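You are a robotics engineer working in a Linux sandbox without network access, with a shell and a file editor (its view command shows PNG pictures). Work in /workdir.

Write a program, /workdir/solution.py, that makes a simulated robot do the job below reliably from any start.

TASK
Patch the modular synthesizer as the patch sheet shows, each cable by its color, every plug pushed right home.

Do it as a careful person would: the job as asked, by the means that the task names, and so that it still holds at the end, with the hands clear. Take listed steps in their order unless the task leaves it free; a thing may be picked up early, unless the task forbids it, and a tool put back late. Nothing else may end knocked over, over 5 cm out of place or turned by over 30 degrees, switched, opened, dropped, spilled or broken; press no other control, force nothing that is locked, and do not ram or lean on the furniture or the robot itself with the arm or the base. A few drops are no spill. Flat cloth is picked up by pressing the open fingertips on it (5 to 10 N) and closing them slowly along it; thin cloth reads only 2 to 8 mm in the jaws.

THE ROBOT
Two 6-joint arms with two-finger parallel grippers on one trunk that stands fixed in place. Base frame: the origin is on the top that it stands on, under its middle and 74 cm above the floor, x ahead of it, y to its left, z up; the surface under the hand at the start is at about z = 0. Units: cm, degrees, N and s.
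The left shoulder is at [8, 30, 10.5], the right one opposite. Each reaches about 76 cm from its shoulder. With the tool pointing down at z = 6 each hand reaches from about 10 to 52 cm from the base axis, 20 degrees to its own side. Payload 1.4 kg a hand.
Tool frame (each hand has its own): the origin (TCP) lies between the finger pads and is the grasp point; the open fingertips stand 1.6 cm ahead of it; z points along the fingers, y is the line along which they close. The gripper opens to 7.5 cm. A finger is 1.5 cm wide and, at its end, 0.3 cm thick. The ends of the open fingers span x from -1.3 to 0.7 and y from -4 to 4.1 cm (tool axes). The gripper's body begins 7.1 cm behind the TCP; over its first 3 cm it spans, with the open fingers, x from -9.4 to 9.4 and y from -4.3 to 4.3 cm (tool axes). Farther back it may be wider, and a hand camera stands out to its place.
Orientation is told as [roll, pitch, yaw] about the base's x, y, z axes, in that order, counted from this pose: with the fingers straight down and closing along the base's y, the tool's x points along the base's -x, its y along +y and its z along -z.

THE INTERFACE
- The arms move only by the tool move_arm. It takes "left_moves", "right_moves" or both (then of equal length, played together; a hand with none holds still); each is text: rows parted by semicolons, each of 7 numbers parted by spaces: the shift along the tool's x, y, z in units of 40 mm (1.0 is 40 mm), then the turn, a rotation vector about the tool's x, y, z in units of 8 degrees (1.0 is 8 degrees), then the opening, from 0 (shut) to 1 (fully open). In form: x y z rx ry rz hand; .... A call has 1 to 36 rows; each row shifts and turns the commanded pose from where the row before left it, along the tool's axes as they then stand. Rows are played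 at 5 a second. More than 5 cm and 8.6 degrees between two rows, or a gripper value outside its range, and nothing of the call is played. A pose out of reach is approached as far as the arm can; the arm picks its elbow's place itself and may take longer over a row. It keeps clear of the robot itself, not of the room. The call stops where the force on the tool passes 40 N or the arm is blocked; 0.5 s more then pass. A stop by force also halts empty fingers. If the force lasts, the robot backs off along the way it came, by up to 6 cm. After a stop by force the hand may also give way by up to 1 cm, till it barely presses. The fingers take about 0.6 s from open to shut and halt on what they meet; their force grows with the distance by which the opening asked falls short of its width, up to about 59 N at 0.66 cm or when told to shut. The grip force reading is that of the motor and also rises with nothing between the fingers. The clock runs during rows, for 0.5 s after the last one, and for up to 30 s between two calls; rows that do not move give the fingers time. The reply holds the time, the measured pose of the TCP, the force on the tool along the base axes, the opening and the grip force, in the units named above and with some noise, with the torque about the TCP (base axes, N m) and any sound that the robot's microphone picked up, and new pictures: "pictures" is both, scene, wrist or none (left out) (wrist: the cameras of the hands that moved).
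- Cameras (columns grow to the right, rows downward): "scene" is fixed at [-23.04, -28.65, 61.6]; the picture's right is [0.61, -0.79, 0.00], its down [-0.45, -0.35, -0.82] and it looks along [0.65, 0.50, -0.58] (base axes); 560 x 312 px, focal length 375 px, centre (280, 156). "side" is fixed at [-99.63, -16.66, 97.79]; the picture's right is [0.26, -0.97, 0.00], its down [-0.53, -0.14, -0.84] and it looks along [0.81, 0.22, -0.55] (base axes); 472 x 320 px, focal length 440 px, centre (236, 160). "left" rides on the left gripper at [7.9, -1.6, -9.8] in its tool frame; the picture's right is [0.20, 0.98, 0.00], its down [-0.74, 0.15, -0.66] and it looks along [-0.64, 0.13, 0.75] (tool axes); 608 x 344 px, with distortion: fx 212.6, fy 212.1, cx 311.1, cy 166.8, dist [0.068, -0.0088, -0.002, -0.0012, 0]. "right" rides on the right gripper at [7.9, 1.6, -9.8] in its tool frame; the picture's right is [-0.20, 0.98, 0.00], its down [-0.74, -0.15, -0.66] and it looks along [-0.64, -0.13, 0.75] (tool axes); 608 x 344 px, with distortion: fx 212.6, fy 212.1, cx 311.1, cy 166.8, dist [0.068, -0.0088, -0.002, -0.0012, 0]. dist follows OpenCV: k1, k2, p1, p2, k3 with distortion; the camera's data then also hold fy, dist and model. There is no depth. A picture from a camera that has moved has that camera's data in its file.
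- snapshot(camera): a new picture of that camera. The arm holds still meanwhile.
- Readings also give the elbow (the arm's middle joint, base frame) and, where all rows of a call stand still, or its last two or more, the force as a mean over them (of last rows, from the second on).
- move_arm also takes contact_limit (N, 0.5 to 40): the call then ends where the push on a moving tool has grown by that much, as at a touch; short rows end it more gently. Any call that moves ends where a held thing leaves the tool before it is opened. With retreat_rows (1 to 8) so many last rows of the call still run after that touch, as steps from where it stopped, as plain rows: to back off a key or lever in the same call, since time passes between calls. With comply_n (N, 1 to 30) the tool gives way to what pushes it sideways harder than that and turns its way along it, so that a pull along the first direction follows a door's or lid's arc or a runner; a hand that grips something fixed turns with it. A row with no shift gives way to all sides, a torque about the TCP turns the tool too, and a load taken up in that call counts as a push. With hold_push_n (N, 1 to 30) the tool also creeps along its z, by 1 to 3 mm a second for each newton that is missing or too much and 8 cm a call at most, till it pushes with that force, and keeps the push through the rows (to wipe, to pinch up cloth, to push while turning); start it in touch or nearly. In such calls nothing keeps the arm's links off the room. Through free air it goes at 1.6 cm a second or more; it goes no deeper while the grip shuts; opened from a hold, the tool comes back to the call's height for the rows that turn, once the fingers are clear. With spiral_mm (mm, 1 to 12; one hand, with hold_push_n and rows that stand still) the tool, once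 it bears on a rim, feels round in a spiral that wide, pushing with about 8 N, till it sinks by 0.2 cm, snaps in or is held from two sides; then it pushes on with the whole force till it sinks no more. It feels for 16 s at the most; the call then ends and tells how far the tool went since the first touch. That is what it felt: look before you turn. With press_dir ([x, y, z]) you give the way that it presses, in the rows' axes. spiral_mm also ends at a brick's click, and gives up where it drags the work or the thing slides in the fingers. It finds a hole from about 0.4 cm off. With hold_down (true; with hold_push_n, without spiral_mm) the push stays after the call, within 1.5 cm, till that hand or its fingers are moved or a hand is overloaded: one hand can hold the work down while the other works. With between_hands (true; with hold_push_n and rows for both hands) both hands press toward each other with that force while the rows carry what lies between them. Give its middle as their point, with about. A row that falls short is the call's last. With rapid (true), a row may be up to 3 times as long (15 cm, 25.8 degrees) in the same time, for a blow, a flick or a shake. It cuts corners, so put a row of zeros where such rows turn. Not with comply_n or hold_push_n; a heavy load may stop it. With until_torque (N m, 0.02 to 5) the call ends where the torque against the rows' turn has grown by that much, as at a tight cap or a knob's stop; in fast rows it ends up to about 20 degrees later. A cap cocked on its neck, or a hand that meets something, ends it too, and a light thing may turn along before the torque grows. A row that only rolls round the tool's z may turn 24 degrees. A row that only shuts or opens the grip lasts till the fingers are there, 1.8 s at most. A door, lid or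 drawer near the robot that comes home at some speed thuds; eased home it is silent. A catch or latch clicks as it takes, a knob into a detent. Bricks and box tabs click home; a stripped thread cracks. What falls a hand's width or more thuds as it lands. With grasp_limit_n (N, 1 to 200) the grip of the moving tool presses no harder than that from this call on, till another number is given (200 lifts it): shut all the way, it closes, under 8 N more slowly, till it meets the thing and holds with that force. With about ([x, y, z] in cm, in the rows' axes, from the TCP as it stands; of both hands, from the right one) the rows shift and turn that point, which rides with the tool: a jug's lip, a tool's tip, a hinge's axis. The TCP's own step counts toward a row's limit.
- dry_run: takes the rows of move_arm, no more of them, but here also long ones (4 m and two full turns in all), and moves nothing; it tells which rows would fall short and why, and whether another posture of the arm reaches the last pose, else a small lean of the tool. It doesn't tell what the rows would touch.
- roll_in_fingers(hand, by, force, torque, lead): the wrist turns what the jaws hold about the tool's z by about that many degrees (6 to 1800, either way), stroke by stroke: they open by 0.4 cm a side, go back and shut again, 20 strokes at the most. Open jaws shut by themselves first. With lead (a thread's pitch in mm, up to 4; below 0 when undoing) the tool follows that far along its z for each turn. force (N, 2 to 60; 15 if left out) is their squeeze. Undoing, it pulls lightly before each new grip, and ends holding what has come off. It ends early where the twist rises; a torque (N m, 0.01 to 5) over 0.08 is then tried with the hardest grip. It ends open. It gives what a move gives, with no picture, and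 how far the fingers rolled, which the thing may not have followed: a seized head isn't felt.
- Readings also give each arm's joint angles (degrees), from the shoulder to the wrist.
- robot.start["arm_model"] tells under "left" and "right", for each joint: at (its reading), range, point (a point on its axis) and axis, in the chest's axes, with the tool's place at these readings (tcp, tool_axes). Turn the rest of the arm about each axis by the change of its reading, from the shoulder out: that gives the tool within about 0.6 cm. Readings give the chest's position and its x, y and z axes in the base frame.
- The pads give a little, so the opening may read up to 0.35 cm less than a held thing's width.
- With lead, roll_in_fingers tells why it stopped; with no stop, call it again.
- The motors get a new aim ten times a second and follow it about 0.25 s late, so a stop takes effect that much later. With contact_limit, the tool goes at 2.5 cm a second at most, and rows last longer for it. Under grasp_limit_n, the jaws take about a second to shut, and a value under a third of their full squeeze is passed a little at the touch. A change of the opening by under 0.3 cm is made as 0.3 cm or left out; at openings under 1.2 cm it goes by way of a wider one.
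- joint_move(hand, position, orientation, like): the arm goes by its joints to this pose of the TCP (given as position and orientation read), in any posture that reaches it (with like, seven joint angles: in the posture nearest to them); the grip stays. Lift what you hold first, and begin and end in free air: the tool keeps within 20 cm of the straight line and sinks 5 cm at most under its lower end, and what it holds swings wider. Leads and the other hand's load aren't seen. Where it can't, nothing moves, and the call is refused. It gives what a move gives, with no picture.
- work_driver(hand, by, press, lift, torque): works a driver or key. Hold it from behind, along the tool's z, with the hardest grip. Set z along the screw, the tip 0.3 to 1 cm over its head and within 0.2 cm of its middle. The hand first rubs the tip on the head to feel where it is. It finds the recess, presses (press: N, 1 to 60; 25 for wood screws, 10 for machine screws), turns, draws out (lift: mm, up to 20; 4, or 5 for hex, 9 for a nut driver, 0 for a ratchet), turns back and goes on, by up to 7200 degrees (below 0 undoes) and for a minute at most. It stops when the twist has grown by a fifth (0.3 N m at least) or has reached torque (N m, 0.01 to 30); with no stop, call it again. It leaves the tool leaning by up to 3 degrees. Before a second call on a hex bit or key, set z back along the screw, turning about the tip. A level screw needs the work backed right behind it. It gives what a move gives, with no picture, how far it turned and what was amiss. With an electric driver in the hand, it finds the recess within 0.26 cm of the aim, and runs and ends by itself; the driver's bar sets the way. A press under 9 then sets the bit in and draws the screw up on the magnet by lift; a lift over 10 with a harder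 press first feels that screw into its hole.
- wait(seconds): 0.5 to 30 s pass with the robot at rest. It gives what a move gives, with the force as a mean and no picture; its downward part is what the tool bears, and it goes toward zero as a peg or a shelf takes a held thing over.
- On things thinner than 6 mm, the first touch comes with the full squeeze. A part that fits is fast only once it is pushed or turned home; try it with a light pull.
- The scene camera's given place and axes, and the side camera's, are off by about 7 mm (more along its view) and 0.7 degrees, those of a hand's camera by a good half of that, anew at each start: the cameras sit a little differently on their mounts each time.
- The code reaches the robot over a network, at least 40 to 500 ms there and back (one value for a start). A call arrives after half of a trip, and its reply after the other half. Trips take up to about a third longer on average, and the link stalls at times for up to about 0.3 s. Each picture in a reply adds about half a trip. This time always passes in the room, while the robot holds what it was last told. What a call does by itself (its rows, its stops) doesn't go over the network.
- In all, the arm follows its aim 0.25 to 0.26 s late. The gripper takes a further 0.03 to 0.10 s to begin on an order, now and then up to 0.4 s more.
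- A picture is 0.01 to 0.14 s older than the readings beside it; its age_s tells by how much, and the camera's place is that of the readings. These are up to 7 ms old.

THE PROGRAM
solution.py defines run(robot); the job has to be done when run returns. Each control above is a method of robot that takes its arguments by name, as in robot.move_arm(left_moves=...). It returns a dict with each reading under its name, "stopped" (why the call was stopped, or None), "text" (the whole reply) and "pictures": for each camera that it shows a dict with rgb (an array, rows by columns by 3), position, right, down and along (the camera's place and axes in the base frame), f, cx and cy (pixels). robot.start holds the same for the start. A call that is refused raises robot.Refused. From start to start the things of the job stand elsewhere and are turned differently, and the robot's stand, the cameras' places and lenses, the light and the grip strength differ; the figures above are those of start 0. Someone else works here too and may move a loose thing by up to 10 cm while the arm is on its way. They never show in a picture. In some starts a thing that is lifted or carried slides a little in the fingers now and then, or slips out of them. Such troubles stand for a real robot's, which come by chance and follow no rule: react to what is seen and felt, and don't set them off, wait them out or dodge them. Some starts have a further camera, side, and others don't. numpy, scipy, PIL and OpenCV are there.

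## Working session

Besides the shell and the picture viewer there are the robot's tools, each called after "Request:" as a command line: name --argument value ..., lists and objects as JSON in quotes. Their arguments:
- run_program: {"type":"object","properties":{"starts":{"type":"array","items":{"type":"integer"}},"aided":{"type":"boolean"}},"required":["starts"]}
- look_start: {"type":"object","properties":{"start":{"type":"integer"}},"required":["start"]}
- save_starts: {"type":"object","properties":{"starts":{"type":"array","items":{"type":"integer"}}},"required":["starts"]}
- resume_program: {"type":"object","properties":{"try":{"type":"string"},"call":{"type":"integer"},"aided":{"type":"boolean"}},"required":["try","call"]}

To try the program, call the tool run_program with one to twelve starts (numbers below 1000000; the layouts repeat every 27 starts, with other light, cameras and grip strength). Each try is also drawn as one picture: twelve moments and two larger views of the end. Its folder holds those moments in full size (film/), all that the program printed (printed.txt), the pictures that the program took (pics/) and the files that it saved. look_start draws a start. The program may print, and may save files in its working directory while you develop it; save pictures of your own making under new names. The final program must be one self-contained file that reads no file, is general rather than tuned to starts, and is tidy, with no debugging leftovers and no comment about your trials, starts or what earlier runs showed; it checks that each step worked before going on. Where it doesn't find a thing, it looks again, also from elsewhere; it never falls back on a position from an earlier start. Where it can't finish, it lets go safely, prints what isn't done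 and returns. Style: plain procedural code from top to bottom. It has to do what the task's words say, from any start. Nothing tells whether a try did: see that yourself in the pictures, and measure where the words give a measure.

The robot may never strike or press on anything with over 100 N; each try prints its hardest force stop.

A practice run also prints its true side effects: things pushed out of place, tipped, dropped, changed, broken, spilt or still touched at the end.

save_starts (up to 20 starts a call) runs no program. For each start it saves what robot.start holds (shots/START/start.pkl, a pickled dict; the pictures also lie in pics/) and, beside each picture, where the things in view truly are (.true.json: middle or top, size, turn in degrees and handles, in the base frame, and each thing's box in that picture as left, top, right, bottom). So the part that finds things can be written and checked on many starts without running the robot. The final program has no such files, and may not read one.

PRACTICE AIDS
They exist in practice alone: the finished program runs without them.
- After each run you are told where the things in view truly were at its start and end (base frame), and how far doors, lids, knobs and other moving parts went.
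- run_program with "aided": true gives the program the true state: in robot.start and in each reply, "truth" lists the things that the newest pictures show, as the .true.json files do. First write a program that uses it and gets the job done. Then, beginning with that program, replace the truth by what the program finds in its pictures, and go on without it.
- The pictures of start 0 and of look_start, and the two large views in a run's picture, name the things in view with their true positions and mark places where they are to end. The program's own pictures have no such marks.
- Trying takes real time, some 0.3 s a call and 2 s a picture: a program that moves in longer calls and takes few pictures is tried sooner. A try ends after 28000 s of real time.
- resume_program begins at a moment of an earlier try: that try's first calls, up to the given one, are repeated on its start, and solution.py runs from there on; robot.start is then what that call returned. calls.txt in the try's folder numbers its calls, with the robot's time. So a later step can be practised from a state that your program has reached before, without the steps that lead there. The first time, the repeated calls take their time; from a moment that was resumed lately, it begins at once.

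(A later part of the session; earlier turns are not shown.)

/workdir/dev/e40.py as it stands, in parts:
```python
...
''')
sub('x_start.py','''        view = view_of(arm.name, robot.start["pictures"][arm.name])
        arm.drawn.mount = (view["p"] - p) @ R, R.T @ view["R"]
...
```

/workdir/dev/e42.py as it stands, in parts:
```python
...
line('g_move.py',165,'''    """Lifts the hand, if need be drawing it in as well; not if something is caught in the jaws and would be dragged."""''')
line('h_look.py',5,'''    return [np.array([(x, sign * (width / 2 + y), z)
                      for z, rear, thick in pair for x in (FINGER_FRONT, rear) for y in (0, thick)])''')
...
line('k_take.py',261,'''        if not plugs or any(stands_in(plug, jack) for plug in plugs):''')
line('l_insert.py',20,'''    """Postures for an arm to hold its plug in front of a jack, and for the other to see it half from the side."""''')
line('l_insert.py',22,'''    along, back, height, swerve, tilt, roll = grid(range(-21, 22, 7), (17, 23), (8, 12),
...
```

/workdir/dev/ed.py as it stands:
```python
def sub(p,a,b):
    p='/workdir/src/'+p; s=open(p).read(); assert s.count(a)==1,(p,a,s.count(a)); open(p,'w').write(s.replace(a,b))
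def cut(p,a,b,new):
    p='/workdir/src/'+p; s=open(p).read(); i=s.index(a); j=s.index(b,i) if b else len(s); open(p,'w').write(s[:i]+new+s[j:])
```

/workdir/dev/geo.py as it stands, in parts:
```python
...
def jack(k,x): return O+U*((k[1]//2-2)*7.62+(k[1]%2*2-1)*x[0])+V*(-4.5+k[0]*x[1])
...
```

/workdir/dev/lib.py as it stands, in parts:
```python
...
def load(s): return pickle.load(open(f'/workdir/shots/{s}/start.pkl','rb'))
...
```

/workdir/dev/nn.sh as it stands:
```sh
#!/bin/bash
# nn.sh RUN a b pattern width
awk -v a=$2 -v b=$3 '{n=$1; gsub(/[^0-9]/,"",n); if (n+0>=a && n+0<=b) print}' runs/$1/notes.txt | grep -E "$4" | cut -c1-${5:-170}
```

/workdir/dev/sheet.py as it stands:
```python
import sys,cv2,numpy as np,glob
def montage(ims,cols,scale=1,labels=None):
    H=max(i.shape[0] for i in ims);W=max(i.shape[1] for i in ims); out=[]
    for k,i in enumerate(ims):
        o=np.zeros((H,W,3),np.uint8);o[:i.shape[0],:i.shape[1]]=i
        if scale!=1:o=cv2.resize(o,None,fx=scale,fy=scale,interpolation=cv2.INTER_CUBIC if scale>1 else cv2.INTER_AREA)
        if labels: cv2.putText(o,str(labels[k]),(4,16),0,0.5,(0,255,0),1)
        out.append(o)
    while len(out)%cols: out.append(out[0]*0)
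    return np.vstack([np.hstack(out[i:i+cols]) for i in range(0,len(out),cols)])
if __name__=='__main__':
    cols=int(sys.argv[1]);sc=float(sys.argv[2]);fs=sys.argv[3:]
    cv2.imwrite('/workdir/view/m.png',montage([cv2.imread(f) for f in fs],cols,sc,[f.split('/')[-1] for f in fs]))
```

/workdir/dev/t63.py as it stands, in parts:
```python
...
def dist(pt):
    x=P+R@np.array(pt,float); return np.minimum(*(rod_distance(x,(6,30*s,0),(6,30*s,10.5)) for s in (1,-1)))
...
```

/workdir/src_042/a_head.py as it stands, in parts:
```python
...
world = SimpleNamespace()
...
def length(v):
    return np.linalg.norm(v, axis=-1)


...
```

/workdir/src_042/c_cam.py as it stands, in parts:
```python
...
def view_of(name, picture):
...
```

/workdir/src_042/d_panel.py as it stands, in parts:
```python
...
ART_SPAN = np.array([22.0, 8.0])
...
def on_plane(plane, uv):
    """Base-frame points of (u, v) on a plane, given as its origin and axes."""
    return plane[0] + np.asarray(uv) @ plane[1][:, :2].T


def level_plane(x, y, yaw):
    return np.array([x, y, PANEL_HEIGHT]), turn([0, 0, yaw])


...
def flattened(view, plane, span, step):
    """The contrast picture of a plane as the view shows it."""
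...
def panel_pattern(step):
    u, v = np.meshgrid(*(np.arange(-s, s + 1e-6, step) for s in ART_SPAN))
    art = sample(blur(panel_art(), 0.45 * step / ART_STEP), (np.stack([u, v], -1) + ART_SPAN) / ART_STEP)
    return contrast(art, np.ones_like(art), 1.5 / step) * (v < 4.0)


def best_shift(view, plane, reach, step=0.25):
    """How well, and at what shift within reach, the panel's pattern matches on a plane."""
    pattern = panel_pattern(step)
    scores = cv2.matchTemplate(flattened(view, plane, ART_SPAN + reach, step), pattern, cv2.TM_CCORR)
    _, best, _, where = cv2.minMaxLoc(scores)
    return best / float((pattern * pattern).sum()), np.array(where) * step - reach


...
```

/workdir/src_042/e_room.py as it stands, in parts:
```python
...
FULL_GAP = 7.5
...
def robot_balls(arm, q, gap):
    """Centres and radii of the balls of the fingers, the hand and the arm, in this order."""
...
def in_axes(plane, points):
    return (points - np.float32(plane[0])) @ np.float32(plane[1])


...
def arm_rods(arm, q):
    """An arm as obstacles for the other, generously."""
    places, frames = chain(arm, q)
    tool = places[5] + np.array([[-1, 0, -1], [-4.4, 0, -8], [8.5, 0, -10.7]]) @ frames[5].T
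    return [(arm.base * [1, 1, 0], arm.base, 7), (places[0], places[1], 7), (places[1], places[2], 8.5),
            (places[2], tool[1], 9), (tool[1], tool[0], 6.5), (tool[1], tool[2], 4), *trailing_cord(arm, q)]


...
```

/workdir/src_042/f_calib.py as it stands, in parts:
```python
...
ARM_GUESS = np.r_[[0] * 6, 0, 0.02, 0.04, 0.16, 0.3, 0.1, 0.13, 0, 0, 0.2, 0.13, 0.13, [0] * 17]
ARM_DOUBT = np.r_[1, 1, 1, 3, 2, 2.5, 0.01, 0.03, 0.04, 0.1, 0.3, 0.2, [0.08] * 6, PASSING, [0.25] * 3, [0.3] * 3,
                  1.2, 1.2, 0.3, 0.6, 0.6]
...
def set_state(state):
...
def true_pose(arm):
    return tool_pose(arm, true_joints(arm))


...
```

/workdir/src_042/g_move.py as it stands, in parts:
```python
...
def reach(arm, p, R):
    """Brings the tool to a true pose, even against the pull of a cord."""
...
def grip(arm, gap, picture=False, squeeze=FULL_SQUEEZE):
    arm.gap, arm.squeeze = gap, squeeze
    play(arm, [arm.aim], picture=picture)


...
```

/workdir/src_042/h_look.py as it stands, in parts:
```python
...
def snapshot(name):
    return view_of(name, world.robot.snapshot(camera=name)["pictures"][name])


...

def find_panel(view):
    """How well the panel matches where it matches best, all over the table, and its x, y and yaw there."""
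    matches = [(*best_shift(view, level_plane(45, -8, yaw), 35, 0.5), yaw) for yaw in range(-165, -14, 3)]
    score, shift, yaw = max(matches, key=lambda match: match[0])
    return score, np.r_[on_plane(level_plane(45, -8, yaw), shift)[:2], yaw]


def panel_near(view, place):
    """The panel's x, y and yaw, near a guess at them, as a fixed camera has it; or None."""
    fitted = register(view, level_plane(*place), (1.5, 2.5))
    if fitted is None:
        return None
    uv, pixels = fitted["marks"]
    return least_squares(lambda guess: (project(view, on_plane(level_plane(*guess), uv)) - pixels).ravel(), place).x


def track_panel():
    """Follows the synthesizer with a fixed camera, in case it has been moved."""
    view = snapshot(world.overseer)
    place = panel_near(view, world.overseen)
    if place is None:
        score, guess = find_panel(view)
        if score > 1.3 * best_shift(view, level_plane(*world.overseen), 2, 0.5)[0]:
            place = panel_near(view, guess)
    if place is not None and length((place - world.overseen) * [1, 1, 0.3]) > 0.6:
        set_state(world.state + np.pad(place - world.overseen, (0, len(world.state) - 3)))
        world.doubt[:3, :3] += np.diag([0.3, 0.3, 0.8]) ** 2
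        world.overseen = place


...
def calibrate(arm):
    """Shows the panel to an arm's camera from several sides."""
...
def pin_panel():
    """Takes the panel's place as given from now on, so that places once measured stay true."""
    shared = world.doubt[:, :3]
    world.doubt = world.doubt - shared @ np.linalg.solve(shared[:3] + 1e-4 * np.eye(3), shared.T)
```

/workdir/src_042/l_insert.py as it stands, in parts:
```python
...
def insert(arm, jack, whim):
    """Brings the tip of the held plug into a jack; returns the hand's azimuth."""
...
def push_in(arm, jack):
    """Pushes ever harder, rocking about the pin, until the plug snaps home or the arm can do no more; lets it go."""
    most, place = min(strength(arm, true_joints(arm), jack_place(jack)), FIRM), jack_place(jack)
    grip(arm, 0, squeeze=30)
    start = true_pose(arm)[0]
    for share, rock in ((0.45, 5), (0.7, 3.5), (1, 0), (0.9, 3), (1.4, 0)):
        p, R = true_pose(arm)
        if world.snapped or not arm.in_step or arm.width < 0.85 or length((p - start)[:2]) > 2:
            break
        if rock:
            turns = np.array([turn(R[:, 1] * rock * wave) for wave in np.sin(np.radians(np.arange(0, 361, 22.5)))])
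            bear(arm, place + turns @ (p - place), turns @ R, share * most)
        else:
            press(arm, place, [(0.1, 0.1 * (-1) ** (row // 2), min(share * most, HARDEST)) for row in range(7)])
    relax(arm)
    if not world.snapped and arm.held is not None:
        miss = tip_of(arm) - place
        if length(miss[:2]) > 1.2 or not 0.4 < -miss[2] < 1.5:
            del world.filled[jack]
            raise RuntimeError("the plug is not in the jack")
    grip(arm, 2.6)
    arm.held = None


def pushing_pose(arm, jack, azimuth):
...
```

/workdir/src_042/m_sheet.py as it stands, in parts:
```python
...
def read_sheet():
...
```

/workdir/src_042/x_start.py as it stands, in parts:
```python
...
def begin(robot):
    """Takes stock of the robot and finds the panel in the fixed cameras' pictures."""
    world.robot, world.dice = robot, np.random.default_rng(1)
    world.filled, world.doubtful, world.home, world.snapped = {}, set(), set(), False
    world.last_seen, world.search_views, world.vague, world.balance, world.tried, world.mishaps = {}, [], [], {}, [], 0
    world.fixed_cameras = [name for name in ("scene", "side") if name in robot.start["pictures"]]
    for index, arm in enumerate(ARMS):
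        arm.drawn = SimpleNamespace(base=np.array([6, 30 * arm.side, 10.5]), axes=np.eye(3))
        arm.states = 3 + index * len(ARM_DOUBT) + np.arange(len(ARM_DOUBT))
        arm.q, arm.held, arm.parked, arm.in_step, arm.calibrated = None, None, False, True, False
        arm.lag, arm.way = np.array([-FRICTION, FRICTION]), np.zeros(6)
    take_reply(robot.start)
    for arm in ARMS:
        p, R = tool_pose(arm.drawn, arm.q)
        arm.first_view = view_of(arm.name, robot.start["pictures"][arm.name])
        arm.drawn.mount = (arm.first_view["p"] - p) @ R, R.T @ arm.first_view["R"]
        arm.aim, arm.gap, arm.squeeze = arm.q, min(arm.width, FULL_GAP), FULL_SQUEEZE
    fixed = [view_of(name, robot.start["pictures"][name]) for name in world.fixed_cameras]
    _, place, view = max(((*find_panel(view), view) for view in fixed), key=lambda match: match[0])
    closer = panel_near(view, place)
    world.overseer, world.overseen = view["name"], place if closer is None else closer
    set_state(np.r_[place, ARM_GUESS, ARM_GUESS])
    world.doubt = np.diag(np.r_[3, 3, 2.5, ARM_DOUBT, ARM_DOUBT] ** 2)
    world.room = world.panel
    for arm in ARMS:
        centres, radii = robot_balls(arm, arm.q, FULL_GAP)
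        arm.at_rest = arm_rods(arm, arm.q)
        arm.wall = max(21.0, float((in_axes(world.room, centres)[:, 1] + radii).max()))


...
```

```bash
cd /workdir && cat src/d_panel.py src/c_cam.py
```

```text
# ---------------------------------------------------------------- the panel
# Panel axes: u along the row of modules, v towards the knobs, from the middle of the face.

MODULES = ("SEQUENCER", "OSCILLATOR", "FILTER", "ENVELOPE", "AMPLIFIER")
MODULE_WIDTH = 7.62
PANEL_HEIGHT = 5.0
ROW_V = {"out": -4.2, "in": -0.3}
JACK_UV = {(row, column): np.array([(column // 2 - 2) * MODULE_WIDTH + (1.8 if column % 2 else -1.8), v])
           for row, v in ROW_V.items() for column in range(10)}
ART_SPAN = np.array([22.0, 8.0])
ART_STEP = 0.04


@lru_cache(maxsize=1)
def panel_art():
    """The panel's face as a grey picture, u to the right and v downwards."""
    u, v = np.meshgrid(*(np.arange(-s, s + 1e-6, ART_STEP) for s in ART_SPAN))
    across = np.abs((u + 2.5 * MODULE_WIDTH) % MODULE_WIDTH - MODULE_WIDTH / 2)
    beside = np.abs(across - 1.8)
    art = np.full(u.shape, 165, np.float32)
    art[(across < 3.42) & (v > -5.7) & (v < -2.22)] = 45
    art[(beside < 1.15) & (np.abs(v + 3.0) < 0.3)] = 90
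    art[(beside < 1.15) & (np.abs(v - 0.87) < 0.28)] = 125
    art[(across < 2.7) & (np.abs(v - 2.45) < 0.35)] = 115
    for row in ROW_V.values():
        art[np.hypot(beside, v - row) < 0.57] = 115
        art[np.hypot(beside, v - row) < 0.2] = 8
    art[np.hypot(across - 3.41, np.abs(v) - 6.07) < 0.22] = 100
    art[np.hypot(beside, v - 5.0) < 0.85] = 20
    art[across > 3.78] = 70
    art[np.abs(u) > 2.5 * MODULE_WIDTH] = 50
    art[v < -6.43] = 25
    art[v > 6.43] = 90
    return blur(art, 0.8)


def on_plane(plane, uv):
    """Base-frame points of (u, v) on a plane, given as its origin and axes."""
    return plane[0] + np.asarray(uv) @ plane[1][:, :2].T


def level_plane(x, y, yaw):
    return np.array([x, y, PANEL_HEIGHT]), turn([0, 0, yaw])


def contrast(image, valid, sigma):
    """Brighter or darker than the surroundings, from -1 to 1; 0 where nothing is seen."""
    level = np.log(image + 12) * valid
    return np.tanh((level - blur(level, sigma) / (blur(valid, sigma) + 1e-3)) / 0.3) * valid


def flattened(view, plane, span, step):
    """The contrast picture of a plane as the view shows it."""
    u, v = np.meshgrid(*(np.arange(-s, s + 1e-6, step) for s in span))
    pixels = project(view, on_plane(plane, np.stack([u, v], -1)))
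    scale = step * view["lens"][0] / np.linalg.norm(plane[0] - view["p"])
    valid = (sample(view["free"].astype(np.float32), pixels) > 0.99).astype(np.float32)
    return contrast(sample(blur(view["grey"], max(0.3, 0.35 * scale)), pixels), valid, 1.5 / step)


@lru_cache(maxsize=4)
def panel_pattern(step):
    u, v = np.meshgrid(*(np.arange(-s, s + 1e-6, step) for s in ART_SPAN))
    art = sample(blur(panel_art(), 0.45 * step / ART_STEP), (np.stack([u, v], -1) + ART_SPAN) / ART_STEP)
    return contrast(art, np.ones_like(art), 1.5 / step) * (v < 4.0)


def best_shift(view, plane, reach, step=0.25):
    """How well, and at what shift within reach, the panel's pattern matches on a plane."""
    pattern = panel_pattern(step)
    scores = cv2.matchTemplate(flattened(view, plane, ART_SPAN + reach, step), pattern, cv2.TM_CCORR)
    _, best, _, where = cv2.minMaxLoc(scores)
    return best / float((pattern * pattern).sum()), np.array(where) * step - reach


def rendered_panel(view, plane):
    shape = view["grey"].shape
    local = ray_table(view["lens"], shape, 2) @ (view["R"].T @ plane[1]).astype(np.float32)
    eye = ((view["p"] - plane[0]) @ plane[1]).astype(np.float32)
    uv = eye[:2] + local[..., :2] * (eye[2] / np.maximum(-local[..., 2:], 1e-3))
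    art = sample(panel_art(), np.clip((uv + ART_SPAN) / ART_STEP, -5, 5000), 60)
    return blur(cv2.resize(art, shape[::-1], interpolation=cv2.INTER_AREA), 0.7)


def peak(scores):
    """Height and sub-pixel place of the best score, or None if it lies on the border."""
    _, best, _, (x, y) = cv2.minMaxLoc(scores)
    if not (0 < x < scores.shape[1] - 1 and 0 < y < scores.shape[0] - 1):
        return None
    offsets = [(a - c) / (2 * min(a - 2 * best + c, -1e-6))
               for a, c in (scores[y, [x - 1, x + 1]], scores[[y - 1, y + 1], x])]
    return best, np.array([x, y]) + offsets


def panel_marks(view, plane, reach, size):
    """Pairs of points on the plane and the pixels where the view shows them."""
    borders = [((k - 2.5) * MODULE_WIDTH, v) for k in range(6) for v in (-5.9, -2.2)]
    marks = np.array([*JACK_UV.values(), *borders])
    expected = rendered_panel(view, plane)
    corners = project(view, on_plane(plane, marks[:, None] + size * np.array([[1, 0], [0, 1], [-1, 0], [0, -1]])))
    points = on_plane(plane, marks)
    height, width = expected.shape
    found = []
    for point, pixel, box in zip(points, project(view, points), corners):
        x, y = np.round(pixel).astype(int)
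        w, h = np.clip(np.ptp(box, axis=0) / 2, 4, 30).astype(int)
        left, right = max(x - w, reach), min(x + w + 1, width - reach)
        top, bottom = max(y - h, reach), min(y + h + 1, height - reach)
        if right - left < 1.6 * w or bottom - top < 1.6 * h or view["free"][top:bottom, left:right].mean() < 0.9:
            continue
        window = view["grey"][top - reach:bottom + reach, left - reach:right + reach]
        match = peak(cv2.matchTemplate(window, expected[top:bottom, left:right], cv2.TM_CCOEFF_NORMED))
        if match and match[0] > 0.7:
            found.append((point, pixel + match[1] - reach))
    return np.array([f[0] for f in found]), np.array([f[1] for f in found])


def fit_view(view, points, pixels, doubt, slack):
    """Moves the camera, within about doubt (cm, degrees), so that points fall on pixels."""
    weights = np.repeat(1 / np.array(doubt), 3)

    def misfit(change):
        errors = project(moved(view, change), points) - pixels
        size = np.linalg.norm(errors, axis=1, keepdims=True) / slack + 1e-9
        return np.r_[(errors / slack * np.sqrt(np.log1p(size ** 2)) / size).ravel() * 2, change * weights]

    result = moved(view, least_squares(misfit, np.zeros(6), method="lm", max_nfev=200).x)
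    return result, np.linalg.norm(project(result, points) - pixels, axis=1)


def register(view, plane, doubt):
    """The view with its camera's place corrected against the panel, or None."""
    fitted = view
    if doubt[1] > 2:
        trials = [moved(view, np.r_[0, 0, 0, a, b, c]) for a in (-5, 0, 5) for b in (-5, 0, 5) for c in (-4, 0, 4)]
        matches = [best_shift(trial, plane, 5.0) for trial in trials]
        index = max(range(len(trials)), key=lambda i: matches[i][0])
        fitted = moved(trials[index], np.r_[-plane[1][:, :2] @ matches[index][1], 0, 0, 0])
    for reach, size, slack in ((12, 1.8, 3.0), (6, 1.2, 1.2), (3, 0.85, 0.5), (2, 0.85, 0.4)):
        points, pixels = panel_marks(fitted, plane, reach, size)
        if len(points) >= 4:
            fitted, errors = fit_view(fitted, points, pixels, doubt, slack)
    if len(points) < 7 or (errors < 0.7).sum() < max(7, 0.6 * len(points)):
        return None
    return dict(fitted, marks=(((points - plane[0]) @ plane[1])[errors < 0.7, :2], pixels[errors < 0.7]))


# ---------------------------------------------------------------- cameras

def view_of(name, picture):
    lens = (picture["f"], picture.get("fy", picture["f"]), picture["cx"], picture["cy"],
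            tuple(np.asarray(picture.get("dist", np.zeros(5)), float)))
    axes = np.column_stack([picture["right"], picture["down"], picture["along"]])
    rgb = np.ascontiguousarray(picture["rgb"], np.uint8)
    return {"name": name, "rgb": rgb, "grey": rgb.astype(np.float32).mean(2), "lens": lens,
            "p": np.array(picture["position"], float), "R": Rotation.from_matrix(axes).as_matrix(),
            "free": np.ones(rgb.shape[:2], np.uint8)}


def project(view, points):
    """Pixels of points; those behind or far beside the camera get -1000."""
    fx, fy, cx, cy, (k1, k2, p1, p2, k3) = view["lens"]
    local = (np.asarray(points, float) - view["p"]) @ view["R"]
    depth = np.maximum(local[..., 2], 1e-3)
    x, y = local[..., 0] / depth, local[..., 1] / depth
    r2 = x * x + y * y
    radial = 1 + r2 * (k1 + r2 * (k2 + r2 * k3))
    pixels = np.stack([cx + fx * (x * radial + 2 * p1 * x * y + p2 * (r2 + 2 * x * x)),
                       cy + fy * (y * radial + p1 * (r2 + 2 * y * y) + 2 * p2 * x * y)], -1)
    pixels[r2 > 4.5] = -1000
    return pixels


def undistort(lens, pixels):
    fx, fy, cx, cy, dist = lens
    matrix = np.array([[fx, 0, cx], [0, fy, cy], [0, 0, 1.0]])
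    flat = cv2.undistortPoints(np.asarray(pixels, float).reshape(-1, 1, 2), matrix, np.array(dist))
    return np.column_stack([flat[:, 0], np.ones(len(flat))]).reshape(*np.shape(pixels)[:-1], 3)


def rays(view, pixels):
    return unit(undistort(view["lens"], pixels) @ view["R"].T)


@lru_cache(maxsize=8)
def ray_table(lens, shape, fine):
    rows, columns = (np.mgrid[:shape[0] * fine, :shape[1] * fine] + 0.5) / fine - 0.5
    return undistort(lens, np.stack([columns, rows], -1)).astype(np.float32)


def sample(image, pixels, border=0):
    pixels = np.asarray(pixels, np.float32)
    values = cv2.remap(image, pixels.reshape(-1, pixels.shape[-2], 2), None, cv2.INTER_LINEAR, borderValue=border)
    return values.reshape(pixels.shape[:-1] + image.shape[2:])


def blur(image, sigma):
    return cv2.GaussianBlur(image, (0, 0), sigma)


def moved(view, change):
    """The view shifted by change[:3] and turned by change[3:]."""
    return dict(view, p=view["p"] + change[:3], R=turn(change[3:]) @ view["R"])
```

```bash
cd /workdir && python3 - <<'EOF'
import pickle,numpy as np
L=[e for e in pickle.load(open('/workdir/runs/042_start93/log.pkl','rb')) if e[0]=='call']
for n in range(444,456):
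    e=L[n-1]; r=e[3]
    T=[(t['centre'],t['yaw'],t['tilt']) for t in r.get('truth',[]) if t['name']=='white plug' and t['centre'][0]>55]
    print(n,e[1][:5],r.get('clock'),r.get('right_position'),r.get('right_orientation'),r.get('right_grip_width'),r.get('right_grip_force'),r.get('right_contact_force'),T,r.get('heard'),(r.get('stopped') or '')[:30])
EOF
grep -h -B1 -A3 "STOP" runs/042_start*/notes.txt | grep -E "STOP|push_in z|heard|RAISED" | cut -c1-170; echo; grep -h "## push_in" runs/04[02]_start*/notes.txt | grep -oE "=> z[0-9.]+" | sort | uniq -c
```

```text
444 move_ 1157.6 [56.63, -25.06, 8.77] [-2.0, -31.4, 37.1] 1.12 15.7 [0.3, -0.6, -1.0] [([57.1, -24.7, 6.6], -65.0, 3)] None 
445 move_ 1158.4 [56.64, -25.06, 8.78] [-2.0, -31.5, 37.1] 1.08 28.1 [1.3, 0.2, 0.4] [([57.1, -24.7, 6.6], -65.0, 3)] None 
446 move_ 1163.2 [56.44, -25.1, 8.36] [-1.2, -30.9, 36.7] 1.1 28.7 [-1.2, 0.8, 9.0] [([57.0, -24.7, 6.6], -65.0, 2)] None 
447 move_ 1167.8 [56.3, -25.15, 7.98] [-0.7, -30.2, 36.4] 1.08 28.7 [0.9, 0.0, 15.7] [([57.0, -24.7, 6.4], -65.0, 2)] None 
448 move_ 1170.0 [56.08, -25.54, 6.84] [0.2, -28.7, 35.5] 1.1 28.4 [-1.5, 2.5, 23.0] [([57.0, -24.8, 6.4], -66.0, 2)] None 
449 move_ 1174.7 [56.09, -25.31, 7.23] [1.2, -29.2, 35.4] 1.1 29.1 [0.1, -0.1, 22.1] [([57.0, -24.8, 6.3], -66.0, 2)] None 
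450 move_ 1176.0 [56.03, -25.23, 6.17] [1.1, -27.6, 35.5] 1.1 29.4 [-0.5, 0.3, 10.5] [([57.0, -24.8, 6.4], -64.0, 3)] snap stopped in row 4 (right hand):
451 move_ 1177.0 [56.46, -25.31, 7.1] [0.3, -29.2, 35.8] 1.1 29.0 [2.8, 0.1, 3.0] [([57.0, -24.8, 6.4], -64.0, 3)] None 
452 move_ 1178.1 [56.61, -25.42, 7.13] [0.0, -29.3, 35.8] 2.6 0.1 [3.9, -0.1, 2.8] [([57.0, -24.8, 6.4], -64.0, 2)] None 
453 joint 1178.9 [56.62, -25.44, 7.15] [0.0, -29.3, 35.8] 2.6 0.1 [0.4, -0.1, 0.1] [([57.0, -24.8, 6.4], -64.0, 2)] None 
454 move_ 1181.3 [56.26, -25.98, 12.45] [-0.4, -29.7, 36.0] 2.6 0.1 [3.2, -0.4, 1.6] [([57.0, -24.8, 6.4], -64.0, 2)] None 
455 move_ 1184.6 [37.22, -19.08, 24.18] [-12.5, -23.4, 58.4] 2.6 0.1 [-1.0, 0.1, -0.6] [([57.0, -24.8, 6.4], -64.0, 2)] None 
[459 t1364] STOP stopped in row 4 (right hand): the arm was blocked (hand on something outside); the commanded pose is now the measured one []
[461 t1368] ## push_in z6.9 al-4 sd-4 ht29 slant33/29 w1.13 F-2 g14 => z6.7 al-1 sd-1 ht28 slant29/0 w2.61 F4 g0
[130 t362] STOP stopped in row 4 (left hand): the arm was blocked; the commanded pose is now the measured one []
[132 t366] ## push_in z6.8 al-4 sd-0 ht41 slant45/41 w1.12 F-2 g12 => z6.6 al-2 sd-0 ht45 slant47/0 w2.59 F-1 g0
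[378 t1062] STOP stopped in row 9 (right hand): the force on the tool passed its limit at 52 N (the readings are from after the stop); the commanded pose is now the measu
[378 t1065] ## bear z6.3 al-36 sd-1 ht25 slant60/27 w1.12 F9 g30 RAISED the arm was stopped
[378 t1065] push_in [right [out 6]] RAISED the arm was stopped
[378 t1065] ## push_in z7.1 al-34 sd-1 ht27 slant61/27 w1.12 F-1 g12 RAISED the arm was stopped
[356 t1057] STOP stopped in row 21 (right hand): the arm was blocked; the commanded pose is now the measured one []
[356 t1063] ## bear z6.8 al-2 sd-0 ht57 slant59/57 w1.1 F0 g13 RAISED the arm was stopped
[356 t1063] plug_in [blue [out 4]] RAISED the arm was stopped
[605 t1935] STOP stopped in row 4 (right hand): the arm was blocked (hand on something outside); the commanded pose is now the measured one []
[607 t1939] ## push_in z6.2 al-1 sd0 ht14 slant15/0 w1.06 F-1 g59 => z6.2 al-0 sd0 ht12 slant12/0 w2.62 F3 g0
[618 t1964] STOP stopped in row 4 (right hand): the arm was blocked; the commanded pose is now the measured one []
[620 t1968] ## push_in z6.2 al-1 sd0 ht14 slant15/0 w1.06 F1 g59 => z6.2 al-0 sd0 ht13 slant13/0 w2.62 F-1 g0
[222 t594] STOP stopped in row 21 (left hand): the arm was blocked; the commanded pose is now the measured one []
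[222 t599] ## bear z7.1 al-1 sd-1 ht65 slant66/65 w1.12 F-1 g13 RAISED the arm was stopped
[222 t599] plug_in [red [in 4]] RAISED the arm was stopped
[100 t274] STOP stopped in row 4 (right hand): the arm was blocked; the commanded pose is now the measured one []
[102 t279] ## push_in z6.7 al-1 sd3 ht24 slant25/24 w1.15 F-2 g14 => z6.4 al-0 sd0 ht23 slant23/0 w2.63 F0 g0
[291 t749] STOP stopped in row 6 (right hand): the arm was blocked; the commanded pose is now the measured one []
[291 t749] heard snap
[293 t754] ## push_in z6.7 al-3 sd-0 ht24 slant27/24 w1.11 F-2 g12 => z6.2 al-1 sd-0 ht22 slant23/0 w2.63 F0 g0
[450 t1175] STOP stopped in row 4 (right hand): the arm was blocked; the commanded pose is now the measured one []
[450 t1175] heard snap
[452 t1178] ## push_in z6.6 al-3 sd0 ht29 slant32/29 w1.12 F-1 g16 => z6.4 al-2 sd0 ht27 slant29/0 w2.6 F3 g0
[304 t822] STOP stopped in row 9 (right hand): the force on the tool passed its limit at 40 N (the readings are from after the stop); the commanded pose is now the measur
[304 t825] take [<right s90 t23 c5.0 [ 61.91 -51.45   0.6   -0.4   -0.92   0.  ]> blue] RAISED the arm was stopped
[304 t825] plug_in [blue [out 4]] RAISED the arm was stopped
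[323 t865] plug_in [blue [out 4]] RAISED a pose is out of reach
[326 t867] STOP stopped in row 10 (right hand): the force on the tool passed its limit at 40 N (the readings are from after the stop); the commanded pose is now the measu
[528 t1409] STOP stopped in row 8 (right hand): the arm was blocked (hand on something outside); the commanded pose is now the measured one []
[530 t1414] ## push_in z6.7 al-2 sd-2 ht40 slant43/40 w1.12 F-1 g15 => z6.6 al-1 sd-1 ht40 slant42/0 w2.56 F6 g0

    205 => z6.2
      7 => z6.3
     27 => z6.4
      1 => z6.5
      2 => z6.6
      1 => z6.7
```

View /workdir/runs/042_start99/pics/000_scene.png

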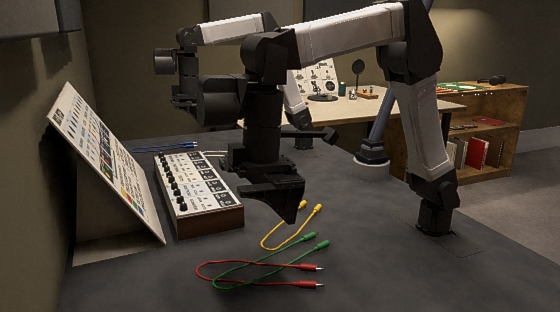

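```bash
cd /workdir; cat > dev/t86.py <<'EOF'
import pickle,re,glob,numpy as np
rows=[]
for d in sorted(glob.glob('/workdir/runs/04[02]_*')):
    N=open(d+'/notes.txt').read().split('\n'); L=[e for e in pickle.load(open(d+'/log.pkl','rb')) if e[0]=='call']
    for l in N:
        m=re.match(r'\[(\d+) t\d+\] ## push_in z([\d.]+) .*=> z([\d.]+) al(-?\d+) sd(-?\d+)',l)
        if not m: continue
        e=int(m.group(1)); arm='left' if 'left_moves' in L[e-1][2] else 'right'; s=e-1
        while s>0 and L[s-2][2].get('grasp_limit_n')==30: s-=1
        a,b=L[s-1][3],L[e-2][3]; snap=[k-s for k in range(s,e+1) if 'snap' in str(L[k-1][3].get('heard'))]
        z0,z1=float(m.group(2)),float(m.group(3)); slide=a[arm+'_position'][2]-b[arm+'_position'][2]-(z0-z1)
        F=max(L[k-1][3][arm+'_contact_force'][2] for k in range(s,e))
        rows.append((d[14:],e,e-s-2,snap,z0,z1,round(slide,1),round(F),a[arm+'_grip_force'],round(np.hypot(a[arm+'_position'][0]-6,abs(a[arm+'_position'][1]-(30 if arm=='left' else -30))))))
import collections
for st in range(0,7):
    R=[r for r in rows if r[2]==st]
    if R: print('stages',st,len(R),'snap',sum(bool(r[3]) for r in R),'slide',np.percentile([r[6] for r in R],[10,50,90]).round(1),'F',np.percentile([r[7] for r in R],[10,50,90]))
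for r in rows:
    if (r[2]>=4 or r[5]>6.25) and not (r[0]=='040_start73' and r[1]>620): print(*r)
EOF
python3 dev/t86.py
```

```text
stages 0 15 snap 0 slide [0. 0. 0.] F [-1.  0.  0.]
stages 1 69 snap 69 slide [0.  0.1 0.1] F [ 8. 10. 11.]
stages 2 111 snap 111 slide [0.1 0.2 0.2] F [15. 17. 19.]
stages 3 40 snap 13 slide [0.1 0.1 0.5] F [23.  24.  26.1]
stages 4 1 snap 1 slide [0.1 0.1 0.1] F [26. 26. 26.]
stages 5 7 snap 2 slide [0.1 0.6 1.4] F [23.6 24.  28.6]
040_start54 308 1 [1] 6.6 6.3 0.0 12 27.9 42
040_start72 44 0 [] 6.3 6.3 0.0 0 30.8 42
040_start73 564 3 [] 6.7 6.5 0.1 25 26.5 52
040_start73 573 3 [] 6.5 6.4 0.1 25 28.4 52
040_start73 583 3 [] 6.4 6.4 0.1 24 28.0 52
040_start73 598 3 [] 6.4 6.4 0.1 25 28.1 52
040_start73 607 3 [] 6.4 6.4 0.1 24 28.0 52
040_start76 213 0 [] 6.3 6.3 0.0 0 28.3 34
040_start78 259 1 [1] 6.7 6.3 0.0 11 28.5 36
040_start79 281 3 [] 6.7 6.4 0.2 30 29.1 35
042_start100 461 5 [] 6.9 6.7 0.0 24 26.8 51
042_start83 132 5 [] 6.8 6.6 0.1 25 30.3 49
042_start86 607 5 [] 6.2 6.2 1.2 24 31.3 45
042_start86 620 5 [] 6.2 6.2 1.3 24 30.7 45
042_start89 174 0 [] 6.3 6.3 0.0 -1 30.9 48
042_start90 51 0 [] 6.3 6.3 -0.0 0 25.9 36
042_start90 102 5 [] 6.7 6.4 0.1 31 25.8 41
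042_start90 293 5 [5] 6.7 6.2 0.6 27 26.4 40
042_start92 407 4 [4] 6.8 6.2 0.1 26 30.5 37
042_start93 452 5 [5] 6.6 6.4 1.5 23 28.1 51
042_start97 41 0 [] 6.3 6.3 -0.0 1 27.9 35
042_start97 530 3 [] 6.7 6.6 0.1 14 28.0 53
```

```bash
cd /workdir && cat > dev/t87.py <<'EOF'
exec(open('/workdir/dev/lib.py').read())
import os
def starts():
    for d in sorted(glob.glob('/workdir/runs/042_*')):
        st=pickle.load(open(d+'/log.pkl','rb'))[0][1]; yield d[-8:],st,[t for t in st['truth'] if 'synth' in t['name']]
for name,st,T in starts():
    if name!='_start99': continue
    for cam in ('scene','side'):
        if cam not in st['pictures']: continue
        view=view_of(cam,st['pictures'][cam]); t=time.time()
        M=[(*best_shift(view, level_plane(45, -8, yaw), 35, 0.5), yaw) for yaw in range(-165, -14, 3)]
        M.sort(key=lambda m:-m[0]); print(name,cam,view['p'],[(t['centre'],t['yaw']) for t in T],round(time.time()-t,2))
        for s,sh,y in M[:5]: print('  ',round(s,3),on_plane(level_plane(45,-8,y),sh)[:2],y)
        for y in (-93,-91,-89,-87,-85):
            s,sh=best_shift(view,level_plane(49,-5.3,y),4,0.5); pl=np.r_[on_plane(level_plane(49,-5.3,y),sh)[:2],y]; print('  true',y,round(s,3),pl,panel_near(view,pl))
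EOF
python3 dev/t87.py
```

```text
_start99 scene [62.19 81.77 39.35] [([49.0, -5.3, 3.2], -89.0)] 0.16
   0.558 [62.64 -0.57] -87
   0.461 [62.5  0. ] -90
   0.322 [ 34.61 -35.12] -108
   0.31 [ 71.23 -27.98] -78
   0.306 [ 73.19 -38.97] -81
  true -93 0.247 [ 50.18  -1.86 -93.  ] None
  true -91 0.367 [ 50.56  -1.83 -91.  ] None
  true -89 0.492 [ 50.44  -1.77 -89.  ] [ 50.63  -1.97 -88.79]
  true -87 0.507 [ 50.81  -1.7  -87.  ] [ 50.63  -1.98 -88.8 ]
  true -85 0.317 [ 50.69  -1.64 -85.  ] [ 50.63  -1.99 -88.81]
_start99 side [-15.17  49.37  70.96] [([49.0, -5.3, 3.2], -89.0)] 0.11
   0.555 [49.  -4.5] -90
   0.548 [48.81 -4.3 ] -87
   0.401 [49.7  -4.24] -93
   0.345 [48.61 -4.1 ] -84
   0.305 [ 75.17 -25.8 ] -33
  true -93 0.428 [ 49.55  -4.33 -93.  ] [ 49.2   -4.27 -89.48]
  true -91 0.581 [ 49.52  -4.31 -91.  ] [ 49.19  -4.28 -89.5 ]
  true -89 0.638 [ 48.98  -4.3  -89.  ] [ 49.2   -4.27 -89.48]
  true -87 0.562 [ 48.95  -4.3  -87.  ] [ 49.19  -4.28 -89.49]
  true -85 0.388 [ 48.91  -4.3  -85.  ] [ 49.2   -4.27 -89.49]
```

```bash
cd /workdir && for d in runs/042_*; do echo -n "${d: -8}: "; grep -E "\] plug_in .*RAISED|emptied" $d/notes.txt | sed -E 's/ t[0-9]+//; s/plug_in //; s/RAISED (the )?//' | grep -v "emptied \[\] -> \[\]$" | tr '\n' ';' | cut -c1-700; echo; done; dev/nn.sh 042_start83 355 400 'watched|set_down|find_jack|##|heard' 190 | sed 's/  */ /g' | head -14
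```

```text
start100: 
_start83: [378] [white [out 6]] arm was stopped;[387] [white [out 6]] fingers found no plug in the jack;[395] [white [out 6]] fingers found no plug in the jack;[410] [white [out 6]] fingers did not close on the plug's body;[421] [white [out 6]] fingers did not close on the plug's body;[434] [white [out 6]] fingers did not close on the plug's body;

_start84: [437] [white [out 6]] grip is too near an end of the plug;

_start86: [356] [blue [out 4]] arm was stopped;[542] emptied [] -> [[in 9]];

_start87: [153] [red [in 4]] plug is not where it was;

_start88: [407] [white [in 9]] grip is too near an end of the plug;

_start89: [29] [yellow [out 0]] fingers did not close on the plug's body;[142] [red [out 2]] grip is too near an end of the plug;[193] [red [in 4]] grip is too near an end of the plug;[222] [red [in 4]] arm was stopped;

_start90: 
_start92: [229] [red [in 4]] plug did not find the jack;[359] [green [in 6]] plug did not find the jack;

_start93: [243] [green [in 6]] plug is not where it was;

_start97: [216] [green [in 6]] plug is not where it was;[227] [green [in 6]] fingers did not close on the plug's body;[235] [green [in 6]] plug is not where it was;[259] [green [in 6]] grip is too near an end of the plug;[304] [blue [out 4]] arm was stopped;[316] [blue [out 4]] fingers did not close on the plug's body;[323] [blue [out 4]] a pose is out of reach;[331] [blue [out 4]] a pose is out of reach;[352] [blue [out 4]] grip is too near an end of the plug;[449] [white [out 6]] grip is too near an end of the plug;

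_start99: 
[359 t1019] watched 0.76 slant 59->60.3 along 0.10 face -0.10 tilt 54/54
[364 t1030] set_down [right [ 36.02 -25.66 5. ] -28.10] -> [ 35.74 -25.79 4.38] rel [-0.21 0.74 -0.62] z8.3 al-4 sd-0 [([34.8, -25.9, 8.3], -117.0, 4)]
[370 t1044] set_down [right [ 35.46 -26.49 4.38] -28.10] -> [ 34.9 -25.9 3.6] rel [-0.87 0.26 -1.4 ] z7.6 al-3 sd-0 [([33.9, -26.1, 7.6], -116.0, 3)]
[370 t1044] find_jack [right [out 6] -28.10] -> True
[372 t1051] ## bear z7.6 al-3 sd-0 ht58 slant60/57 w1.12 F-0 g12 => z7.5 al-5 sd-0 ht57 slant62/57 w1.12 F10 g12
[374 t1055] ## bear z7.5 al-5 sd-0 ht57 slant62/57 w1.12 F2 g11 => z7.1 al-34 sd-1 ht27 slant61/57 w1.12 F-0 g12
[377 t1062] ## bear z7.1 al-34 sd-1 ht27 slant61/27 w1.12 F-1 g31 => z6.3 al-36 sd-1 ht25 slant60/27 w1.12 F9 g30
[378 t1065] ## bear z6.3 al-36 sd-1 ht25 slant60/27 w1.12 F9 g30 RAISED the arm was stopped
[378 t1065] ## push_in z7.1 al-34 sd-1 ht27 slant61/27 w1.12 F-1 g12 RAISED the arm was stopped
[387 t1079] ## regrip RAISED the fingers found no plug in the jack
[395 t1090] ## regrip RAISED the fingers found no plug in the jack
```

```bash
cd /workdir && cat > /tmp/e43.py <<'EOF'
import sys; sys.path.insert(0,'/workdir/dev')
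from ed import sub, cut
cut('d_panel.py','def best_shift','def rendered_panel','''def pattern_scores(view, plane, reach, step):
    """How well the panel's pattern matches on a plane, for each shift within reach."""
    pattern = panel_pattern(step)
    scores = cv2.matchTemplate(flattened(view, plane, ART_SPAN + reach, step), pattern, cv2.TM_CCORR)
    return scores / (pattern * pattern).sum()


def best_shift(view, plane, reach, step=0.25):
    _, best, _, where = cv2.minMaxLoc(pattern_scores(view, plane, reach, step))
    return best, np.array(where) * step - reach


''')
cut('h_look.py','def find_panel','def panel_near','''def find_panel(view):
    """The best matches of the panel all over the table: how good each is, and its x, y and yaw."""
    matches, apart = [], []
    for yaw in np.arange(-165, -14, 1.5):
        plane = level_plane(45, -8, yaw)
        scores = pattern_scores(view, plane, 35, 0.5)
        for row, column in np.argwhere(scores >= np.maximum(cv2.dilate(scores, np.ones((9, 9))), 0.7 * scores.max())):
            matches.append((scores[row, column], np.r_[on_plane(plane, np.array([column, row]) / 2 - 35)[:2], yaw]))
    for score, place in sorted(matches, key=lambda match: -match[0])[:200]:
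        if all(length((place - known) * [1, 1, 0.3]) > 3 for _, known in apart):
            apart.append((score, place))
    return apart[:5]


''')
sub('h_look.py','score, guess = find_panel(view)\n','score, guess = find_panel(view)[0]\n')
cut('x_start.py','    """Takes stock','\n    world.robot','''    """Takes stock of the robot."""''')
sub('x_start.py','''        arm.q, arm.held, arm.parked, arm.in_step, arm.calibrated = None, None, False, True, False
''','''        arm.q, arm.held, arm.in_step = None, None, True
''')
cut('x_start.py','    fixed = [view_of',None,'''

def sight_panel(misses):
    """Finds the panel with the fixed cameras, to begin the calibration from there.

    The sheet's drawing looks much like it, so a match counts more if its details fit, and less near earlier misses.
    """
    matches = []
    for view in map(snapshot, world.fixed_cameras):
        for score, guess in find_panel(view):
            closer = panel_near(view, guess)
            merit = score + 0.25 * ((closer is not None) - sum(math.dist(guess[:2], miss[:2]) < 4 for miss in misses))
            matches.append((merit, view["name"], guess if closer is None else closer))
    _, world.overseer, world.overseen = max(matches, key=lambda match: match[0])
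    set_state(np.r_[world.overseen, ARM_GUESS, ARM_GUESS])
    world.doubt = np.diag(np.r_[3, 3, 2.5, ARM_DOUBT, ARM_DOUBT] ** 2)
    world.room = world.panel
    for arm in ARMS:
        centres, radii = robot_balls(arm, arm.q, FULL_GAP)
        arm.at_rest, arm.parked, arm.calibrated = arm_rods(arm, arm.q), False, False
        arm.wall = max(21.0, float((in_axes(world.room, centres)[:, 1] + radii).max()))


def prepare():
    """Calibrates both arms against the panel and reads the sheet; returns the colour that belongs in each jack."""
    misses = []
    while len(misses) < 4:
        sight_panel(misses)
        with suppress(RuntimeError):
            for arm in sorted(ARMS, key=lambda arm: -length(arm.base - world.panel[0])):
                calibrate(arm)
            break
        misses.append(world.overseen)
    else:
        raise RuntimeError("the panel is not to be seen")
    pin_panel()
    return {jack: colour for colour, jacks in read_sheet() for jack in jacks}


''')
sub('l_insert.py','''    grip(arm, 0, squeeze=30)
    start = true_pose(arm)[0]
    for share, rock in ((0.45, 5), (0.7, 3.5), (1, 0), (0.9, 3), (1.4, 0)):
        p, R = true_pose(arm)
        if world.snapped or not arm.in_step or arm.width < 0.85 or length((p - start)[:2]) > 2:
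            break
''','''    grip(arm, 0, squeeze=30)
    start = true_pose(arm)[0]
    for stage, (share, rock) in enumerate(((0.45, 5), (0.7, 3.5), (1, 0), (0.9, 3), (1.4, 0))):
        p, R = true_pose(arm)
        if world.snapped or not arm.in_step or arm.width < 0.85 or length((p - start)[:2]) > 2:
            break
        if stage == 3:
            grip(arm, 0)
''')
sub('l_insert.py','''            raise RuntimeError("the plug is not in the jack")
''','''            raise RuntimeError("the plug is not in the jack")
    if world.snapped and not arm.in_step:  # a plug that snaps just as the arm is stopped is pushed again, to be sure
        world.snapped = False
        world.home.add(jack)
''')
EOF
python3 /tmp/e43.py; awk 'length>120{print FILENAME": "FNR}' src/*.py; sed -n 1,22p src/x_start.py; cat src/f_calib.py | head -50; cat src/m_sheet.py
```

```text
# ---------------------------------------------------------------- the job

def begin(robot):
    """Takes stock of the robot."""
    world.robot, world.dice = robot, np.random.default_rng(1)
    world.filled, world.doubtful, world.home, world.snapped = {}, set(), set(), False
    world.last_seen, world.search_views, world.vague, world.balance, world.tried, world.mishaps = {}, [], [], {}, [], 0
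    world.fixed_cameras = [name for name in ("scene", "side") if name in robot.start["pictures"]]
    for index, arm in enumerate(ARMS):
        arm.drawn = SimpleNamespace(base=np.array([6, 30 * arm.side, 10.5]), axes=np.eye(3))
        arm.states = 3 + index * len(ARM_DOUBT) + np.arange(len(ARM_DOUBT))
        arm.q, arm.held, arm.in_step = None, None, True
        arm.lag, arm.way = np.array([-FRICTION, FRICTION]), np.zeros(6)
    take_reply(robot.start)
    for arm in ARMS:
        p, R = tool_pose(arm.drawn, arm.q)
        arm.first_view = view_of(arm.name, robot.start["pictures"][arm.name])
        arm.drawn.mount = (arm.first_view["p"] - p) @ R, R.T @ arm.first_view["R"]
        arm.aim, arm.gap, arm.squeeze = arm.q, min(arm.width, FULL_GAP), FULL_SQUEEZE


def sight_panel(misses):
# ---------------------------------------------------------------- calibration
# A Kalman filter holds the panel's x, y and yaw and, for each arm, how the truth differs from the readings: for each
# joint an offset, its give under load, its backlash and a passing error; then the camera's mount and the arm's base.

PASSING = np.array([0.1, 0.1, 0.12, 0.25, 0.25, 0.25])
ARM_GUESS = np.r_[[0] * 6, 0, 0.02, 0.04, 0.16, 0.3, 0.1, 0.13, 0, 0, 0.2, 0.13, 0.13, [0] * 17]
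ARM_DOUBT = np.r_[1, 1, 1, 3, 2, 2.5, 0.01, 0.03, 0.04, 0.1, 0.3, 0.2, [0.08] * 6, PASSING, [0.25] * 3, [0.3] * 3,
                  1.2, 1.2, 0.3, 0.6, 0.6]
JOINT_PART, PASSING_PART, MOUNT_PART, BASE_PART = slice(0, 24), slice(18, 24), slice(24, 30), slice(30, 35)


def set_state(state):
    world.state = state
    world.panel = level_plane(*state[:3])
    for arm in ARMS:
        mount, base = state[arm.states[MOUNT_PART]], state[arm.states[BASE_PART]]
        arm.base, arm.axes = arm.drawn.base + base[:3], turn([*base[3:], 0])
        arm.mount = arm.drawn.mount[0] + mount[:3], turn(mount[3:]) @ arm.drawn.mount[1]


def joint_terms(arm, q, way):
    load = gravity_torques(arm, q)
    return np.hstack([np.eye(6), np.diag(load), np.diag(np.clip(load / 0.15 - way, -1, 1)), np.eye(6)])


def true_joints(arm):
    return arm.q + joint_terms(arm, arm.q, arm.way) @ world.state[arm.states[JOINT_PART]]


def as_read(arm, q):
    """The readings at which the arm, coming from where it is, has a true posture."""
    way = np.clip(arm.way + (q - true_joints(arm)) / 0.08, -1, 1)
    return q - joint_terms(arm, q + arm.q - true_joints(arm), way) @ world.state[arm.states[JOINT_PART]]


def true_pose(arm):
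    return tool_pose(arm, true_joints(arm))


def hand_camera(arm):
    p, R = true_pose(arm)
    return {"p": p + R @ arm.mount[0], "R": R @ arm.mount[1]}


def forget_passing(arm, travelled):
    kept, fresh = np.ones(len(world.state)), np.zeros(len(world.state))
    kept[arm.states[PASSING_PART]] = np.exp(-travelled / 8 - travelled.sum() / 60 - 0.01)
    fresh[arm.states[PASSING_PART]] = PASSING ** 2
    world.doubt = world.doubt * np.outer(kept, kept) + np.diag(fresh * (1 - kept ** 2))
    world.state = world.state * kept
# ---------------------------------------------------------------- the patch sheet
# The sheet leans behind the synthesizer. It shows the panel with a dot on each jack in use, and lists the cables below.

LIST_UV = np.array([(-17.0, -8.5 - 1.6 * line) for line in range(5)])


def sheet_plane(back, yaw):
    axes = world.room[1] @ about_axis(2, yaw) @ about_axis(0, 60)
    return on_plane(world.room, (0, back)) - UP * PANEL_HEIGHT + axes[:, 1] * 21.2, axes


def coloured_spots(view, plane, spots):
    """For each colour, which of some spots of the sheet has it; None unless that is clear."""
    def colours(uv):
        return sample(np.float32(view["rgb"]), project(view, on_plane(plane, uv)))

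    paper = np.percentile(colours(np.column_stack(grid(np.arange(-14, 15), np.arange(-15, -8, 0.7)))), 80, axis=0)
    inks = colours(spots[:, None] + 0.2 * heading(np.arange(0, 360, 60))[:, :2]).mean(1) / (paper + 1)
    hue, saturation, value = cv2.cvtColor(np.float32(inks)[None], cv2.COLOR_RGB2HSV)[0].T
    vivid = saturation * np.minimum(3 * value, 1)
    scores = {colour: vivid * (1 - (((hue - own + 180) % 360 - 180) / 36) ** 2) for colour, own in HUES.items()}
    scores["white"] = 1.5 * (inks.min(1) - 0.55)
    best = {colour: int(np.argmax(score)) for colour, score in scores.items()}
    clear = all(np.sort(score)[-1] > 0.15 + max(np.sort(score)[-2], 0.05) for score in scores.values())
    return best if clear and len(set(best.values())) == len(COLOURS) else None


def patch_shown(view):
    """The cables' colours and their two jacks, in the order of the sheet's list, or None."""
    planes = [sheet_plane(back, yaw) for back in (6, 9, 12) for yaw in (-7, 0, 7)]
    _, shift, plane = max(((*best_shift(view, plane, 10.0), plane) for plane in planes), key=lambda match: match[0])
    plane = on_plane(plane, shift), plane[1]
    view = register(view, plane, (6, 2))
    if view is None:
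        return None
    rows = {row: coloured_spots(view, plane, np.array([JACK_UV[row, column] for column in range(10)])) for row in ROW_V}
    lines = coloured_spots(view, plane, LIST_UV)
    if not (lines and all(rows.values())):
        return None
    return [(colour, [(row, rows[row][colour]) for row in ROW_V]) for colour in sorted(lines, key=lines.get)]


def read_sheet():
    spots = np.vstack([on_plane(sheet_plane(back, 0), [*JACK_UV.values(), *LIST_UV, *LIST_UV]) for back in (7, 12)])
    views, facing = [], [azimuth_of(world.room[1][:, 1])]
    for arm in 4 * handiest(spots.mean(0)):
        with suppress(RuntimeError):
            views.append(look_at([arm], spots, (32, 38, 44), (10, 25, 40), views, facing))
            for view in [views[-1], *map(snapshot, world.fixed_cameras if len(views) > 2 else ())]:
                patch = patch_shown(view)
                if patch:
                    return patch
    raise RuntimeError("the patch sheet could not be read")
```

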